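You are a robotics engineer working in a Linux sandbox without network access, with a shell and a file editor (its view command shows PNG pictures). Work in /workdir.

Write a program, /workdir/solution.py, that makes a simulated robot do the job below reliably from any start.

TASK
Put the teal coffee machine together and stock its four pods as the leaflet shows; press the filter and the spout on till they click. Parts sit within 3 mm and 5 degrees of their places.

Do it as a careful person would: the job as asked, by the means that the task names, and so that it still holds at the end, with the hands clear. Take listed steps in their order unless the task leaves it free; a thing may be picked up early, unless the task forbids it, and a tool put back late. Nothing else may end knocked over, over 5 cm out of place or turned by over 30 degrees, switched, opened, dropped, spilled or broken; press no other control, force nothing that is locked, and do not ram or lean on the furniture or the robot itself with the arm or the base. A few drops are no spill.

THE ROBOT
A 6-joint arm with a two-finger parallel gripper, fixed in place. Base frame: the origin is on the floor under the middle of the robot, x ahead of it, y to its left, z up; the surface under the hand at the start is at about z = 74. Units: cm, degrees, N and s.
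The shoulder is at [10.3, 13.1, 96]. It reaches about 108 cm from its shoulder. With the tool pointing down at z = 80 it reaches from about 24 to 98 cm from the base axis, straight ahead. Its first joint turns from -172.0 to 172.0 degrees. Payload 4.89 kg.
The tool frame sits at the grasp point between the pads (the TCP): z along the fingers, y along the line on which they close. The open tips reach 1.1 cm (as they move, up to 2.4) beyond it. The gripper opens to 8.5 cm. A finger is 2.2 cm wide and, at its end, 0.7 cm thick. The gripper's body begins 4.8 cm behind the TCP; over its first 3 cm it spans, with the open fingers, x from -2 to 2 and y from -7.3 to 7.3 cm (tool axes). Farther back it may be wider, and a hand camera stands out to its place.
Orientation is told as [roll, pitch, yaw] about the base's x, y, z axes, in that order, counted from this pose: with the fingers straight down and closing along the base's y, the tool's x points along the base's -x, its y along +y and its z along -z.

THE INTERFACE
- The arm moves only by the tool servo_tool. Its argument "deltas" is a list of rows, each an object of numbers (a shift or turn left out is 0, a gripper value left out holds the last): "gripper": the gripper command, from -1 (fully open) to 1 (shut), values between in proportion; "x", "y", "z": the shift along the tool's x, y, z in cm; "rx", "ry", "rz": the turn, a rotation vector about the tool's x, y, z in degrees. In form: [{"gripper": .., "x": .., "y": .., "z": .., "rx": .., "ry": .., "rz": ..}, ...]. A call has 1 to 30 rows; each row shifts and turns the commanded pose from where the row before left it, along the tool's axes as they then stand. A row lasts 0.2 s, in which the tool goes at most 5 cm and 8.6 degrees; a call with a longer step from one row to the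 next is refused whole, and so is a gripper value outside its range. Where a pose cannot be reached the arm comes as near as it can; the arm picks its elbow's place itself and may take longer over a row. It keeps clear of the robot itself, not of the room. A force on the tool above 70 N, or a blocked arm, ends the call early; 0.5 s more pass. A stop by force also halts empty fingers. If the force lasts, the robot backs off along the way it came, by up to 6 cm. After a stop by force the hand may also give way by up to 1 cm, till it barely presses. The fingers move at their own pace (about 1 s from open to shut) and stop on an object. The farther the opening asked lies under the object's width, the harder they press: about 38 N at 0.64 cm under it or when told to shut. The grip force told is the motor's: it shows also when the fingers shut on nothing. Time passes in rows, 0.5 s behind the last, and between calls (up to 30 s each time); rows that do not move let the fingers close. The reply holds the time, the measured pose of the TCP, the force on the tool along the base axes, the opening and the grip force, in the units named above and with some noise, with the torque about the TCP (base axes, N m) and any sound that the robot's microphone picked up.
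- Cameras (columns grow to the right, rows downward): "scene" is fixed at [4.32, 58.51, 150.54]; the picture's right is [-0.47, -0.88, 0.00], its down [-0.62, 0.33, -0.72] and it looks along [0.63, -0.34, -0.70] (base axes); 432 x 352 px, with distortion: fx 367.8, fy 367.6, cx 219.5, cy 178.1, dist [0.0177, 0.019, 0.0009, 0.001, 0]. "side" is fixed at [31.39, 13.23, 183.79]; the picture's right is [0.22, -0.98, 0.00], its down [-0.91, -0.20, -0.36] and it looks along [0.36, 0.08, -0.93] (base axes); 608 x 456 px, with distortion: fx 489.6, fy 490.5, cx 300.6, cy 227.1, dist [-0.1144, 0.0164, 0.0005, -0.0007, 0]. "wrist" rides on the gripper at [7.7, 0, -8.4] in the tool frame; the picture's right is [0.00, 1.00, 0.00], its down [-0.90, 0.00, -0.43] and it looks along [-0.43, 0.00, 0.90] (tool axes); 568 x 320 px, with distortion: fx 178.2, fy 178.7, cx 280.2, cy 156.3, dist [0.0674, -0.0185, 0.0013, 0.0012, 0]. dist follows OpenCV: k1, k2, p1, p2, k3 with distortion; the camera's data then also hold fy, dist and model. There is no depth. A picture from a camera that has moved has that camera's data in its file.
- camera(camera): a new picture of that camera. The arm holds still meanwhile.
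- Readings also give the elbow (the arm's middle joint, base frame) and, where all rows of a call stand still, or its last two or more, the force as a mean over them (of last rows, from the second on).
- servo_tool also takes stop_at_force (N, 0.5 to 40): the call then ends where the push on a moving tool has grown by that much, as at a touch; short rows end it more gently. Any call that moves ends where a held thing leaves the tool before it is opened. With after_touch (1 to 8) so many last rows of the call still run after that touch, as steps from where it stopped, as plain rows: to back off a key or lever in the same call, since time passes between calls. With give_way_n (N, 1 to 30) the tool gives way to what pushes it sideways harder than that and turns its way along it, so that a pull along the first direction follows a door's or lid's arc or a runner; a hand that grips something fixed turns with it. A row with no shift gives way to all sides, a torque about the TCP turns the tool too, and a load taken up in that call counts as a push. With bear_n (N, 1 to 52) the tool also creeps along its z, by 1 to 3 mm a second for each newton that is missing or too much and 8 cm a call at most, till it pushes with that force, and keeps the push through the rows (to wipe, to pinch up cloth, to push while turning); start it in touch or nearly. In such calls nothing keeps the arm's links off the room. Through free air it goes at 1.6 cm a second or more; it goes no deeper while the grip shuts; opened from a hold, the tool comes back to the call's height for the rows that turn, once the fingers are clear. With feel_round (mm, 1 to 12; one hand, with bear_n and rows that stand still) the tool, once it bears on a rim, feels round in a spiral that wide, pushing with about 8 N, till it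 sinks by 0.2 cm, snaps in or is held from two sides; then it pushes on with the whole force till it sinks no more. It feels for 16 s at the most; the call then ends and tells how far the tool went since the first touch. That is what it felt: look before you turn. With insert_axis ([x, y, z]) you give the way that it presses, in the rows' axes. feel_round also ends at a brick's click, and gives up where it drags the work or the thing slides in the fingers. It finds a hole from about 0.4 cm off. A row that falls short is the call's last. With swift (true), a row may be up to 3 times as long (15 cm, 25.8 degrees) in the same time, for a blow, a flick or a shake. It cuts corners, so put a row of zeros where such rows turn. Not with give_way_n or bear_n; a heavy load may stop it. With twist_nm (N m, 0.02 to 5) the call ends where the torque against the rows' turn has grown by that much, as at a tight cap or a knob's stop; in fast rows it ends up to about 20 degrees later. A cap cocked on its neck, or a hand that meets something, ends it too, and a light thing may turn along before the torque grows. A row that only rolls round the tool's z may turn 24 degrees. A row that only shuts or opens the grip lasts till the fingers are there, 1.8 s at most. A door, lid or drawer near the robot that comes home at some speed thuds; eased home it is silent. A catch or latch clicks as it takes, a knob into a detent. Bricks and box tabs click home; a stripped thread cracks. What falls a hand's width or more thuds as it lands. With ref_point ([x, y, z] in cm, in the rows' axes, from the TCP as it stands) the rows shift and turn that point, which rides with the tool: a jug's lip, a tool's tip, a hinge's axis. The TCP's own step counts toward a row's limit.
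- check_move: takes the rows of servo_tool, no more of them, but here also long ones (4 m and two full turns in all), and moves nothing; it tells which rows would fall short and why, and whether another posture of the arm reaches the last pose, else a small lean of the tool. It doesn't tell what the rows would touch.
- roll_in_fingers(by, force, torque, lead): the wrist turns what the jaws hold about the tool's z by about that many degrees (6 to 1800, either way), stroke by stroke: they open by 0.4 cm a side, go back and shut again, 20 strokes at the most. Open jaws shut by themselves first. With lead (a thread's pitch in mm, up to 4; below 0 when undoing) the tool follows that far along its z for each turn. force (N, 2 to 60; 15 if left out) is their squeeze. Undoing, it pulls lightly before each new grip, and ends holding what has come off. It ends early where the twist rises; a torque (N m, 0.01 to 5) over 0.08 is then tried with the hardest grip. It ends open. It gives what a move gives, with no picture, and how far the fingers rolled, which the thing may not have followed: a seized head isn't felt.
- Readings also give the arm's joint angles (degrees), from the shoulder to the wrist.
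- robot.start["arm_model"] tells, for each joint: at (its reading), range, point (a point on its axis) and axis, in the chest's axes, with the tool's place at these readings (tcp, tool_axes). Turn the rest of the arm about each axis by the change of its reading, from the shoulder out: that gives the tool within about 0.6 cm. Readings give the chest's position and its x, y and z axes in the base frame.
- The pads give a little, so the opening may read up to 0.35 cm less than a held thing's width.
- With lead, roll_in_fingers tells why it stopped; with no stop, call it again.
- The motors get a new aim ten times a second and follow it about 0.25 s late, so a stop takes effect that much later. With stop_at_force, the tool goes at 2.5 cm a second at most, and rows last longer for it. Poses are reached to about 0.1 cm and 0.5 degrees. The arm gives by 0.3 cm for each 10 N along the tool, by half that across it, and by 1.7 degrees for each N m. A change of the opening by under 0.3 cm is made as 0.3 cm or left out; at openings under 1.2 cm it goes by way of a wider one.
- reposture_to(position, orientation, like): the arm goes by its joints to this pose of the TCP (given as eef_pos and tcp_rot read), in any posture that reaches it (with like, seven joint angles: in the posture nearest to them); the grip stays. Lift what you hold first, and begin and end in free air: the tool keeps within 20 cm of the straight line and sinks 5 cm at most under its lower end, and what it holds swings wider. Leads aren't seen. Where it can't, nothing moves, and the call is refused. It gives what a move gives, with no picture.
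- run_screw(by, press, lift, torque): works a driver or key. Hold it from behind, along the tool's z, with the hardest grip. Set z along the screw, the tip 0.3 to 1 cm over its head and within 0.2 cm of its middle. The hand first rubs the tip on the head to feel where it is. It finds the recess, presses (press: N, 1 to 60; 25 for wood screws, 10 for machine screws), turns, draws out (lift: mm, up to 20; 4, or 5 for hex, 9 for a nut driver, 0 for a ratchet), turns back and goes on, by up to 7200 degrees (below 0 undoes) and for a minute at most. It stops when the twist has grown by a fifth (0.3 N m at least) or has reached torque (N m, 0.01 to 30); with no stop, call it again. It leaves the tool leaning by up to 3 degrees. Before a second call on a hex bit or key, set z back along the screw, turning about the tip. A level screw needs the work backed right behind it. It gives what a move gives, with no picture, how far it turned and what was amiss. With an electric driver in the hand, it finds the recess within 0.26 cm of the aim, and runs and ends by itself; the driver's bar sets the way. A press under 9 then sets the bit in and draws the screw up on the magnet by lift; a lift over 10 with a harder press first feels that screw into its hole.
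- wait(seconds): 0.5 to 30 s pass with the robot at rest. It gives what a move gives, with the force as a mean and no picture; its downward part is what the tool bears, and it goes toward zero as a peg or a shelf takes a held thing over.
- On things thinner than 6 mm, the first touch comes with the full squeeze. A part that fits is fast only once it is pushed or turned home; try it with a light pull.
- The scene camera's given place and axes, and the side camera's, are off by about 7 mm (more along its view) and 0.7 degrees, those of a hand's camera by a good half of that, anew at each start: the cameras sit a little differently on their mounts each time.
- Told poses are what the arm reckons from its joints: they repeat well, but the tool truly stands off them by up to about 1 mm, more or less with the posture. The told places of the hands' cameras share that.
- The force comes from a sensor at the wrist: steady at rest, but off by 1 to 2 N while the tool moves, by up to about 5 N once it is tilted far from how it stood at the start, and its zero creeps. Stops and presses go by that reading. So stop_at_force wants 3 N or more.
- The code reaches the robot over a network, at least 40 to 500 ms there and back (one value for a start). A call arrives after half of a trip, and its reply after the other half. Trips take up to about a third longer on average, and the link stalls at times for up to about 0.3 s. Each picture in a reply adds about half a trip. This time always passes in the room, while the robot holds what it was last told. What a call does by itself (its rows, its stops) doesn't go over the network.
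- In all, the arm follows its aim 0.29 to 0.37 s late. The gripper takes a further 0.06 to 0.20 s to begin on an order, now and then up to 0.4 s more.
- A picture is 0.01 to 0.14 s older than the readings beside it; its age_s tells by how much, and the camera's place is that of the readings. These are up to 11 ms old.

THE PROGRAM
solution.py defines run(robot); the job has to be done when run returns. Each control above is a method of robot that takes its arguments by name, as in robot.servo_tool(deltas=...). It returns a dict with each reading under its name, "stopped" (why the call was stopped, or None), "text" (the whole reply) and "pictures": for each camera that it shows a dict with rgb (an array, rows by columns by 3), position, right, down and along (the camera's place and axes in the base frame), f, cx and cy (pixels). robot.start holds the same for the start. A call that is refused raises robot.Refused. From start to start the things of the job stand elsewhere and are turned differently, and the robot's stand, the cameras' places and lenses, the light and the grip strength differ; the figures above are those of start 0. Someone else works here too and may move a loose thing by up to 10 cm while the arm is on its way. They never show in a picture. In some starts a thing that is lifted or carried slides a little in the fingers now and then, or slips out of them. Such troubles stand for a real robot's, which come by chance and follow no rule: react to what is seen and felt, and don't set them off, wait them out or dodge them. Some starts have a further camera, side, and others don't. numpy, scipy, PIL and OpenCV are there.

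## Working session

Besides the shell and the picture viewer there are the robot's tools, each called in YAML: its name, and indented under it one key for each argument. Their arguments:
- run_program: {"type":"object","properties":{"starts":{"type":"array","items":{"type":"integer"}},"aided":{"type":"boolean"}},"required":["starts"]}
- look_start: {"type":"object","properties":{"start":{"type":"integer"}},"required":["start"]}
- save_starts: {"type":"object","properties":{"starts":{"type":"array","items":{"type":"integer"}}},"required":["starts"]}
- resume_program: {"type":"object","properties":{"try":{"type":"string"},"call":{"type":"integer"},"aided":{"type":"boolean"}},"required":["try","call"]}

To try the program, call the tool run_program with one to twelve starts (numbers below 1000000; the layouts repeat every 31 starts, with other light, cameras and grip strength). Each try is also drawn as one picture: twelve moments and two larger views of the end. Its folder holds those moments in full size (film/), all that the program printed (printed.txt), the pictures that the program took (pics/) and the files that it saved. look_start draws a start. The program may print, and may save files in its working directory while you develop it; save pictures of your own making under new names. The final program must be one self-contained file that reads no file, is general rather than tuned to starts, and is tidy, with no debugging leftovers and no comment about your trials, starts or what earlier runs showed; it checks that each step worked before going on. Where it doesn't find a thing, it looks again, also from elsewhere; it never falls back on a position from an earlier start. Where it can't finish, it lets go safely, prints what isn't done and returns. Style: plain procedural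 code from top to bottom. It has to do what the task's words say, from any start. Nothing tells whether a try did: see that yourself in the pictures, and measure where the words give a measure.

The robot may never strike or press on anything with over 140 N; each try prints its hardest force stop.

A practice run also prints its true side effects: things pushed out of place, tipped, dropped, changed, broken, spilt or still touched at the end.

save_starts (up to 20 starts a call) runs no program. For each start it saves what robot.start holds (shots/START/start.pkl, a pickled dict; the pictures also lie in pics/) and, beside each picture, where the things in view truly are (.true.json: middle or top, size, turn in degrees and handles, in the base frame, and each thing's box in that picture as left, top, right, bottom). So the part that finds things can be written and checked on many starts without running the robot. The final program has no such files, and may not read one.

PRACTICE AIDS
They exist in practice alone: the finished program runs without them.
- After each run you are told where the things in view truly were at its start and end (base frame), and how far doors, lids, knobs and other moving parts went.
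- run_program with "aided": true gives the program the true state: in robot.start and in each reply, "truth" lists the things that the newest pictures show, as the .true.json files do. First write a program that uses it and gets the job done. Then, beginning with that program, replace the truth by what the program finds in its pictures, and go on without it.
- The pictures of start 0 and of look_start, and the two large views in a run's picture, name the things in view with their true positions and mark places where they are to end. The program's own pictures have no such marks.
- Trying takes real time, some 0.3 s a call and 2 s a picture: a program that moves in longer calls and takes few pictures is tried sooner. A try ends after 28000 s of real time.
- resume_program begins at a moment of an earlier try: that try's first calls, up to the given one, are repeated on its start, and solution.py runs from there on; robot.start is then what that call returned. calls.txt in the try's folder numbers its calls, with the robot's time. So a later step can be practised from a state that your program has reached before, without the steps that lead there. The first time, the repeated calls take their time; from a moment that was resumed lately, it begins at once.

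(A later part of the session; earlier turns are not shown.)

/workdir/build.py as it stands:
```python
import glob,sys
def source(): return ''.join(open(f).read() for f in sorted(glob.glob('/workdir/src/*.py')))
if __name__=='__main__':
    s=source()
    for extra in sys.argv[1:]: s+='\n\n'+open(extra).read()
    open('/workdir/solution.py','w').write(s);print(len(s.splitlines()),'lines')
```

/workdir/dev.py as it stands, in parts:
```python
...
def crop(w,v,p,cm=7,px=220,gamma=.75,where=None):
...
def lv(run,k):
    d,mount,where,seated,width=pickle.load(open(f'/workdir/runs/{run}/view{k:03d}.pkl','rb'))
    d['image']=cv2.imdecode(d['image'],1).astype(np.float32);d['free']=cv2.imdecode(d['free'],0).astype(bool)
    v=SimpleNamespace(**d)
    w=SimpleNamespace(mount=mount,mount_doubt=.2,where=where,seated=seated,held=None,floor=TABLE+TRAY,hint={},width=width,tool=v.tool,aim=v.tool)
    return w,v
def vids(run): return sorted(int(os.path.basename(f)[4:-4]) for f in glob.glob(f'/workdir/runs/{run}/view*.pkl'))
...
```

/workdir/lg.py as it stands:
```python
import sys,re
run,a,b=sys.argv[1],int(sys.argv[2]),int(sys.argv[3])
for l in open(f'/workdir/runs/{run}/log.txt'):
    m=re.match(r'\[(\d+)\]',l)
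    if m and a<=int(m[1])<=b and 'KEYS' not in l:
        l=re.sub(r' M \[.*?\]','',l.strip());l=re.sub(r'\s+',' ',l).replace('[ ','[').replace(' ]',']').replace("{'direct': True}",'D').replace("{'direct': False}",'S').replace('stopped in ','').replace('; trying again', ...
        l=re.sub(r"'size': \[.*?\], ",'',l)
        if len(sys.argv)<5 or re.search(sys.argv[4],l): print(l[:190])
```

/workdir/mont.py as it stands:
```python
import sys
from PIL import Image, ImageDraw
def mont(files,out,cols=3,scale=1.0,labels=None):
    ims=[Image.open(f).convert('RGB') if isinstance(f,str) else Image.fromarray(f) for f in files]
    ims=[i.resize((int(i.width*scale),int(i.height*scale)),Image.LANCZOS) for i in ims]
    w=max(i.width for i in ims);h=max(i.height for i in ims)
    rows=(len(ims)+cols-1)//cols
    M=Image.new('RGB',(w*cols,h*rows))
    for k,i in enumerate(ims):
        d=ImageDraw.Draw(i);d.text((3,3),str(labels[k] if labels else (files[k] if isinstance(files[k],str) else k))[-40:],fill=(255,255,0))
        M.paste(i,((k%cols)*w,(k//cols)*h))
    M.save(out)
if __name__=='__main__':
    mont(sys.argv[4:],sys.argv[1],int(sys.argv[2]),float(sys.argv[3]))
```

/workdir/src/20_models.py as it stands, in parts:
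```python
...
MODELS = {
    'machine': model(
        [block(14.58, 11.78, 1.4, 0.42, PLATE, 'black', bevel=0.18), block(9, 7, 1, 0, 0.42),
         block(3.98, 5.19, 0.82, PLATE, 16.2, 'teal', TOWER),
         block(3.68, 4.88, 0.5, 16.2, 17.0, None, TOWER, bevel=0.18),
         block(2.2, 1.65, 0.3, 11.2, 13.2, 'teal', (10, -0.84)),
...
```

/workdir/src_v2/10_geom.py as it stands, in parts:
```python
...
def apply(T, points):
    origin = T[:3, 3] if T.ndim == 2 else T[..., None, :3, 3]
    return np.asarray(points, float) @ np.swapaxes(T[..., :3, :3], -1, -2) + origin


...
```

```bash
cd /workdir && export OMP_NUM_THREADS=1 && python3 lg.py 015_start327 305 700 | cut -c1-150 | head -24; echo; python3 lg.py 015_start313 0 2000 | grep -B8 -A3 "no way" | cut -c1-170; echo;  python3 lg.py 015_start320 0 2000 | sed -n '/===== spout/,/===== red/p' | cut -c1-170
```

```text
[305] confirm True [0.79 487.37] moved [-0.03 0.02 0.07] z 74.33 err [0.01 0.02 -0.07] yaw 0.1
[310] picked w 1.4 held-plan [-0.02 0.01 0.01 -0.21 -0.4 -0.28] err [0.02 -0.01 -0.07] yaw 0.1
[313] hold [0.01 0. -0. -0.01 0.01 0.05] [0.67 400.89] w 1.4 err [-0.02 0.06 -0.04] yaw 0.2
[313] machine True [0.04 0.05 -0.01 0.06 -0.03 -0.08] [0.64 1155.33] err [0.01 0.04 0.] yaw 0.4
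[317] 21 stop_at=5 F [0.6, 1.0, 0.2] w 1.4 at [0.06 0.03 -0.01] | row 20: FORCE
[317] let go at [0.06 0.03 -0.01] tilt 0.4 F [0.6, 1.0, 0.2]
[322] machine True [0. -0.05 0.04 -0.05 -0.1 -0.01] [0.28 1561.88] err [0.04 0. 0.04] yaw 0.4
[322] sits False seen [0.4 0.04 0.06 -0.58 -3.15 -0.03] TRUE off seat [0.04 0.04 -0.06]
[322] PRINT brew unit: the brew unit does not sit right {'centre': [58.4, 25.6, 89.8], 'yaw': 51.0, 'tilt': 0}
[325] machine True [-0. 0.03 -0.09 -0.05 0.03 -0.01] [0.42 1642.18] err [0. 0.03 -0.05] yaw 0.4
[325] ===== brew unit clock 810.1 real 934
[325] search brew unit [58.49 25.76 89.91] {}
[397] 22 F [0.7, 0.0, 0.3] w 2.45 at | out of reach, approached as far as the arm can: row 10 (row 10: the arm would meet the robot's body; short by 0
[422] search -> brew unit False [0. 0. 0.] tilt 0.0 None
[422] PRINT brew unit: the brew unit was not found {'centre': [58.4, 25.6, 89.8], 'yaw': 51.0, 'tilt': 0}
[425] machine True [-0.08 -0.05 0.05 -0.03 0.05 -0.] [0.64 1836.09] err [-0. -0.06 0.] yaw 0.4
[425] ===== brew unit clock 1069.5 real 1177
[425] search brew unit [58.49 25.76 89.91] {}
[489] 22 F [0.8, -0.2, -0.5] w 2.45 at | out of reach, approached as far as the arm can: row 11 (row 11: the arm would meet the robot's body; short by
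[514] search -> brew unit False [0. 0. 0.] tilt 0.0 None
[514] PRINT brew unit: the brew unit was not found {'centre': [58.4, 25.6, 89.8], 'yaw': 51.0, 'tilt': 0}
[517] machine True [-0.02 0.01 0.02 -0.02 0.05 -0.02] [0.62 1811.47] err [-0.02 -0.06 0.02] yaw 0.4
[517] ===== brew unit clock 1311.7 real 1406
[517] search brew unit [58.49 25.76 89.91] {}

[235] let go at [0.01 -0.02 -0.12] tilt 0.1 F [0.5, -0.1, 0.3]
[240] machine True [0.03 0.01 0.04 0.01 0.05 0.01] [0.67 1731.62] err [0.02 -0.01 0.01] yaw 0.5
[240] sits True seen [0. -0.09 -0.02 -0.66 1.49 -0.28] TRUE off seat [-0.01 -0.1 -0.07]
[240] ===== tank clock 633.0 real 710
[242] confirm True [0.55 518.15] moved [-0.04 0.08 0.04] z 74.32 err [0.14 0.01 -0.08] yaw -0.6
[242] plan D cost 4.1 width 5.8 skew 0 tcp [0. -3.75 13.5] pick tilt 30 put tilt 30 cpu 2.4
[245] confirm True [0.32 669.19] moved [0.03 0.01 -0.04] z 74.28 err [0.17 0.02 -0.12] yaw -0.5
[250] picked w 5.8 held-plan [0.05 0.04 -0.03 0.25 -0.1 -0.28] err [0.21 0.09 -0.1] yaw -0.1
[250] PRINT tank: there is no way to the place of the tank {'centre': [105.3, 13.2, 84.4], 'yaw': -37.0, 'tilt': 1}
[254] machine True [0.03 0.05 -0. -0.04 0.05 -0.12] [0.36 2017.16] err [0.08 0.01 0.01] yaw 0.4
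[261] hold [-0.15 0. -0.1 0.03 0.46 -0.03] [0.4 528.28] w 5.8 err [-0.05 -0.01 -0.05] yaw 0.1
[262] 27 stop_at=4 F [0.9, 1.2, 3.0] w 5.8 at [-26.41 -30.76 -2.25] | row 25: FORCE

[318] ===== spout clock 883.9 real 966
[320] confirm True [0.48 263.15] moved [0.04 0.01 -0.07] z 75.62
[329] study [0.58 1301.91] dark 0.08 up [0.97 -0. 0.25 75.75] turned 1.0
[329] plan D None
[329] plan S cost 7.0 width 7.6 skew 0 tcp [0.91 0. 2.4] pick tilt 38 put tilt False cpu 0.3
[336] confirm False [0.17 256.16] moved [0. 0. 0.] z 75.75
[336] PRINT spout: the spout is no longer where it was None
[339] machine True [-0.04 -0.04 0.04 -0.03 0.04 -0.05] [0.52 1585.63] err [0.05 -0.06 0.02] yaw -0.6
[339] ===== spout clock 946.2 real 1018
[341] confirm True [0.55 263.65] moved [0.04 -0.03 -0.08] z 75.67
[350] study [0.41 1305.88] dark 0.1 up [0.96 0. 0.27 75.74] turned 2.0
[350] plan D None
[350] plan S cost 6.9 width 7.6 skew 0 tcp [0.91 0. 2.4] pick tilt 37 put tilt False cpu 0.4
[355] PRINT spout: there is no way to the spout None
[358] machine True [-0.01 0.05 -0.03 0.02 0.04 0.13] [0.38 1317.4] err [0.08 -0.03 -0.] yaw -0.5
[358] ===== spout clock 1002.3 real 1066
[360] confirm True [0.71 273.4] moved [0.03 -0.06 -0.04] z 75.7
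[369] study [0.6 1300.38] dark 0.1 up [0.97 0.01 0.25 75.76] turned 0.0
[369] plan D None
[369] plan S cost 7.2 width 7.6 skew 0 tcp [0.76 0. 2.64] pick tilt 16 put tilt False cpu 0.3
[376] confirm True [0.67 325.77] moved [0.01 0.01 0.] z 75.76
[381] picked w 7.59 held-plan [-0. 0.06 0.12 -0.32 0.21 -0.21]
[383] hold [-0.02 -0. -0. -0.02 -0.01 0.03] [0.77 189.09] w 7.59
[384] 27 stop_at=4 F [-0.5, 0.1, 0.4] w 7.59 at [-44.1 -1.74 -11.71] | row 21: FORCE
[384] let go at [-44.1 -1.74 -11.71] tilt 23.4 F [-0.5, 0.1, 0.4]
[386] ===== spout clock 1079.0 real 1138
[388] confirm True [0.48 257.06] moved [0.6 -0.34 -0.19] z 75.28
[397] study [0.65 1168.77] dark 0.12 up [-0.01 -0.19 0.98 75.09] turned 22.0
[397] plan D cost 1.3 width 3.6 skew 0 tcp [0. -0.13 3.22] pick tilt 4 put tilt 8 cpu 0.2
[400] confirm True [0.72 259.83] moved [-0.01 0. -0.] z 75.09
[405] picked w 3.6 held-plan [-0.11 0.04 0.05 -0.1 -0.19 -0.]
[408] hold [0.01 0.01 -0.01 0.02 -0.06 0.05] [0.76 205.18] w 3.6
[408] machine True [0.02 0. -0.03 0.01 -0.03 0.11] [0.68 2071.97] err [0.09 -0.04 -0.04] yaw -0.4
[410] 15 stop_at=5 F [0.4, 0.8, 0.8] w 3.6 at [0.01 0.03 1.26] | row 15: FORCE
[411] hold [0.01 -0. -0.01 0.03 -0.02 0.01] [0.7 205.21] w 3.6
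[414] 5 bear_n=32 feel_ro=4 F [-0.1, 0.8, 1.4] w 3.56 at [-0.21 -1.28 -7.31] | the tool went since the first touch: [-0.91, -0.76, -6.35] row 5: it sank and bears again, 
[417] hold [-0.13 -0.01 0.11 0. -5.43 -0.02] [0.34 195.77] w 3.56
[417] machine True [-0.02 0.01 0. 0.03 -0.02 -0.05] [0.67 2118.1] err [-0.02 -0.01 -0.03] yaw -0.4
[421] hold [0.95 -0.01 0.42 -0. 0.02 -0.02] [0.34 204.99] w 3.56
[423] 5 bear_n=32 feel_ro=4 F [-0.8, 0.3, 1.4] w 3.56 at [-0.05 -1.74 -7.95] | the tool went since the first touch: [-1.07, -0.97, -4.93] row 5: it sank and bears again, 
[426] hold [0.65 0.02 0.33 -0.01 -4.27 0.04] [0.39 206.35] w 3.56
[426] machine True [0.02 -0.02 0.02 -0.01 0. -0.01] [0.69 1942.54] err [-0.02 -0.04 -0.02] yaw -0.4
[428] 16 stop_at=5 F [-0.2, -0.1, 0.7] w 3.56 at [0.03 0.01 0.94] | row 16: FORCE
[429] hold [-0.76 -0.02 -0.66 0.02 -4.63 -0.07] [0.52 152.31] w 3.56
[430] 26 stop_at=28 F [-2.7, -2.1, 1.0] w 3.56 at [0.07 1.03 0.59] | row 24: FORCE
[431] 5 bear_n=32 feel_ro=4 F [-1.8, 0.0, 2.6] w 3.6 at [0.01 0.46 -1.16] | the tool went since the first touch: [-0.4, -0.31, -1.75] row 5: it sank and bears again, or i
[432] PRINT spout: the spout does not go in None
[435] machine True [0.03 -0. -0.01 0. -0.03 -0.01] [0.62 1513.65] err [-0. -0.06 -0.02] yaw -0.4
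[441] hold [-0.59 0.01 -0.06 -0.01 -3.79 -0.01] [0.54 197.52] w 3.56
[442] 26 stop_at=4 F [0.2, 0.0, 1.1] w 3.56 at [-40.34 -1.46 -12.29] | row 19: FORCE
[442] let go at [-40.34 -1.46 -12.29] tilt 9.3 F [0.2, 0.0, 1.1]
[444] ===== spout clock 1273.5 real 1389
[446] confirm False [0.05 211.24] moved [0. 0. 0.] z 74.83
[446] search spout [41.13 44.24 75.67] {}
[457] search -> spout True [43.11 45.63 75.07] tilt 12.0 [0.67 714.83]
[466] study [0.71 1166.54] dark 0.14 up [0. -0.19 0.98 75.09] turned 2.0
[466] plan D cost 1.3 width 3.6 skew 0 tcp [0. -0.2 3.72] pick tilt 3 put tilt 8 cpu 0.2
[469] confirm True [0.7 255.76] moved [0. 0.01 -0.] z 75.09
[474] picked w 3.6 held-plan [-0.06 0.04 -0.01 -0.24 -0.3 -0.4]
[477] hold [0.01 0.01 -0.01 0.02 -0.03 0.03] [0.74 206.55] w 3.6
[477] machine True [-0.02 0.04 -0. 0.02 -0.01 0.04] [0.69 2056.04] err [0. -0.02 -0.02] yaw -0.4
[480] 13 stop_at=5 F [0.6, 0.7, 0.2] w 3.6 at [0.02 -0.04 0.11] | row 11: FORCE
[481] hold [0. 0. -0.01 0.02 -0.05 0.02] [0.7 206.6] w 3.6
[482] 13 stop_at=28 F [-3.4, 1.7, 18.6] w 3.6 at [-0.06 -0.06 -0.06] | heard: snap
[484] let go at [-0.06 -0.05 -0.05] tilt 0.2 F [3.0, -0.5, 3.7]
[489] machine True [-0. -0.02 0.02 0.01 0.07 -0.06] [0.43 698.53] err [-0.01 -0.04 0.] yaw -0.4
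[489] sits True seen [0.03 -0.01 0.02 -0.01 -1.36 0.14] TRUE off seat
[489] ===== red pod clock 1400.4 real 1517
```

```bash
cd /workdir && export OMP_NUM_THREADS=1 && for r in runs/01[1245]_*; do n=$(basename $r); [ -f $r/log.txt ] && python3 lg.py $n 0 2000 | sed -n '/===== spout/,/===== red/p' | grep -E "stop_at=(5|28)|feel_ro|sits" | sed -e "s/^/${n##*start} /" -e 's/| row.*FORCE//' -e 's/row 5: it sank.*//' -e 's/the tool went since the first touch/went/' -e 's/TRUE off seat//' | cut -c1-130; done | head -75
```

```text
117 [172] 14 stop_at=5 F [0.7, 0.2, -0.6] w 3.6 at [-0.02 0.04 1.26] 
117 [176] sits True 
315 [372] 13 stop_at=5 F [0.9, 0.3, 1.2] w 3.59 at [0.05 -0.05 0.04] 
315 [374] 12 stop_at=28 F [-3.3, 2.1, 15.0] w 3.59 at [0.01 -0.05 -0.14] | heard: snap
315 [382] sits True seen [0.07 -0.04 -0.11 3.21 -2.55 -0.6] 
316 [515] 17 stop_at=5 F [1.1, 0.6, 0.4] w 3.59 at [-0.03 0.01 1.16] 
316 [517] 23 stop_at=28 F [1.7, 4.4, 21.2] w 3.59 at [0.03 0.05 -0.01] | heard: snap
316 [524] sits True seen [-0.02 0.04 -0.01 -0.36 1.26 -0.05] 
321 [563] 13 stop_at=5 F [-0.1, -0.4, 0.6] w 3.6 at [0.04 -0.04 0.05] 
321 [565] 12 stop_at=28 F [-1.6, 3.1, 18.8] w 3.6 at [0. -0.04 -0.06] | heard: snap
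321 [572] sits True seen [0.04 -0.06 -0.07 -1.97 -0.15 -0.88] 
311 [350] 12 stop_at=5 F [-0.8, 1.6, 1.3] w 3.59 at [-0.07 0.05 0.14] 
311 [352] 13 stop_at=28 F [-4.2, 2.5, 21.6] w 3.59 at [-0.03 0.04 -0.01] | heard: snap
311 [359] sits True seen [0.03 -0.06 0.07 -0.64 -1.21 -0.02] 
312 [350] 14 stop_at=5 F [0.1, -0.2, 0.6] w 3.59 at [-0.09 -0.02 0.17] 
312 [352] 16 stop_at=28 F [-4.9, -0.4, 25.2] w 3.59 at [-0.02 -0.31 0.26] | heard: snap
312 [359] sits True seen [0.07 -0.04 0.03 0.48 -2.11 0.3] 
313 [405] 13 stop_at=5 F [-0.6, -0.4, 0.6] w 3.6 at [-0.03 0.06 0.12] 
313 [407] 13 stop_at=28 F [-2.5, 0.7, 18.0] w 3.6 at [-0.05 0.04 -0.02] | heard: snap
313 [414] sits True seen [0.01 -0.02 -0. 0.06 -0.93 -0.25] 
314 [347] 12 stop_at=5 F [0.2, 0.0, 0.6] w 3.6 at [-0.02 -0.04 0.06] 
314 [349] 13 stop_at=28 F [-4.5, -0.1, 19.5] w 3.6 at [-0.01 -0.29 0.02] | heard: snap
314 [356] sits True seen [-0.02 -0. -0.02 0.07 -0.07 -0.15] 
317 [401] 13 stop_at=5 F [0.2, 1.2, 0.9] w 3.59 at [-0.08 0.03 0.15] 
317 [403] 13 stop_at=28 F [-3.3, 2.0, 21.9] w 3.59 at [-0.04 -0.01 0.] | heard: snap
317 [410] sits True seen [0.09 0.02 0.02 1.47 -2.77 0.09] 
318 [352] 15 stop_at=5 F [-0.5, -0.3, 0.5] w 3.6 at [0.05 -0.04 1.3] 
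318 [354] 24 stop_at=28 F [-7.6, -3.3, 19.3] w 3.6 at [-0.01 0.03 0.04] | heard: snap
318 [361] sits True seen [0.08 -0.01 0.07 0.01 -2.16 0.71] 
319 [558] 16 stop_at=5 F [0.2, 0.4, 0.2] w 3.6 at [-0.07 0.05 1.66] 
319 [560] 27 stop_at=28 F [0.9, 1.4, 1.1] w 3.6 at [-0.02 0.07 1.54] 
319 [561] 5 bear_n=32 feel_ro=4 F [-4.2, -0.3, 2.6] w 3.6 at [-0.05 -0.36 0.1] | went: [-0.29, -0.32, -1.47] heard: snap 
319 [566] sits True seen [-0.05 -0.04 -0.02 -0.72 -0.41 -0.06] 
320 [410] 15 stop_at=5 F [0.4, 0.8, 0.8] w 3.6 at [0.01 0.03 1.26] 
320 [414] 5 bear_n=32 feel_ro=4 F [-0.1, 0.8, 1.4] w 3.56 at [-0.21 -1.28 -7.31] | went: [-0.91, -0.76, -6.35] 
320 [423] 5 bear_n=32 feel_ro=4 F [-0.8, 0.3, 1.4] w 3.56 at [-0.05 -1.74 -7.95] | went: [-1.07, -0.97, -4.93] 
320 [428] 16 stop_at=5 F [-0.2, -0.1, 0.7] w 3.56 at [0.03 0.01 0.94] 
320 [430] 26 stop_at=28 F [-2.7, -2.1, 1.0] w 3.56 at [0.07 1.03 0.59] 
320 [431] 5 bear_n=32 feel_ro=4 F [-1.8, 0.0, 2.6] w 3.6 at [0.01 0.46 -1.16] | went: [-0.4, -0.31, -1.75] 
320 [480] 13 stop_at=5 F [0.6, 0.7, 0.2] w 3.6 at [0.02 -0.04 0.11] 
320 [482] 13 stop_at=28 F [-3.4, 1.7, 18.6] w 3.6 at [-0.06 -0.06 -0.06] | heard: snap
320 [489] sits True seen [0.03 -0.01 0.02 -0.01 -1.36 0.14] 
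322 [369] 13 stop_at=5 F [0.3, 1.3, 0.7] w 3.6 at [-0.08 0.02 0.04] 
322 [371] 12 stop_at=28 F [-2.0, 1.0, 21.5] w 3.6 at [-0.03 0.02 -0.03] | heard: snap
322 [378] sits True seen [0.03 0.07 0.03 -2.29 -1.74 -0.19] 
325 [370] 13 stop_at=5 F [1.1, 0.2, 0.8] w 3.6 at [-0.05 -0.02 0.15] 
325 [372] 13 stop_at=28 F [1.3, 1.7, 19.3] w 3.6 at [-0.02 0.03 0.01] | heard: snap
325 [379] sits True seen [0.05 0. 0.04 -0.09 -2.11 0.28] 
326 [357] 12 stop_at=5 F [-0.2, -0.1, 0.4] w 3.61 at [-0.01 0. 0.14] 
326 [359] 13 stop_at=28 F [-5.7, -0.4, 20.1] w 3.61 at [-0.06 -0.02 -0.01] | heard: snap
326 [366] sits True seen [0.03 0.01 0.02 -0.92 -1.43 -0.1] 
```

```bash
cd /workdir && export OMP_NUM_THREADS=1 && cat > /tmp/a.py <<'E'
exec(open('/workdir/dev.py').read())
run='015_start320';ims=[];lab=[]
for i in (400,404,408,411,417,477,481,487):
    i=min(vids(run),key=lambda j:abs(j-i));w,v=lv(run,i);T=v.load.get('spout',w.where.get('spout'))
    ims.append(crop(w,v,apply(T,MODELS['spout'].centre),7,400,.7,{'spout':T,'machine':w.where['machine']}));lab.append(str(i))
mont(ims,'v/a.png',4,labels=lab)
E
python3 /tmp/a.py
```

```text
(no output)
```

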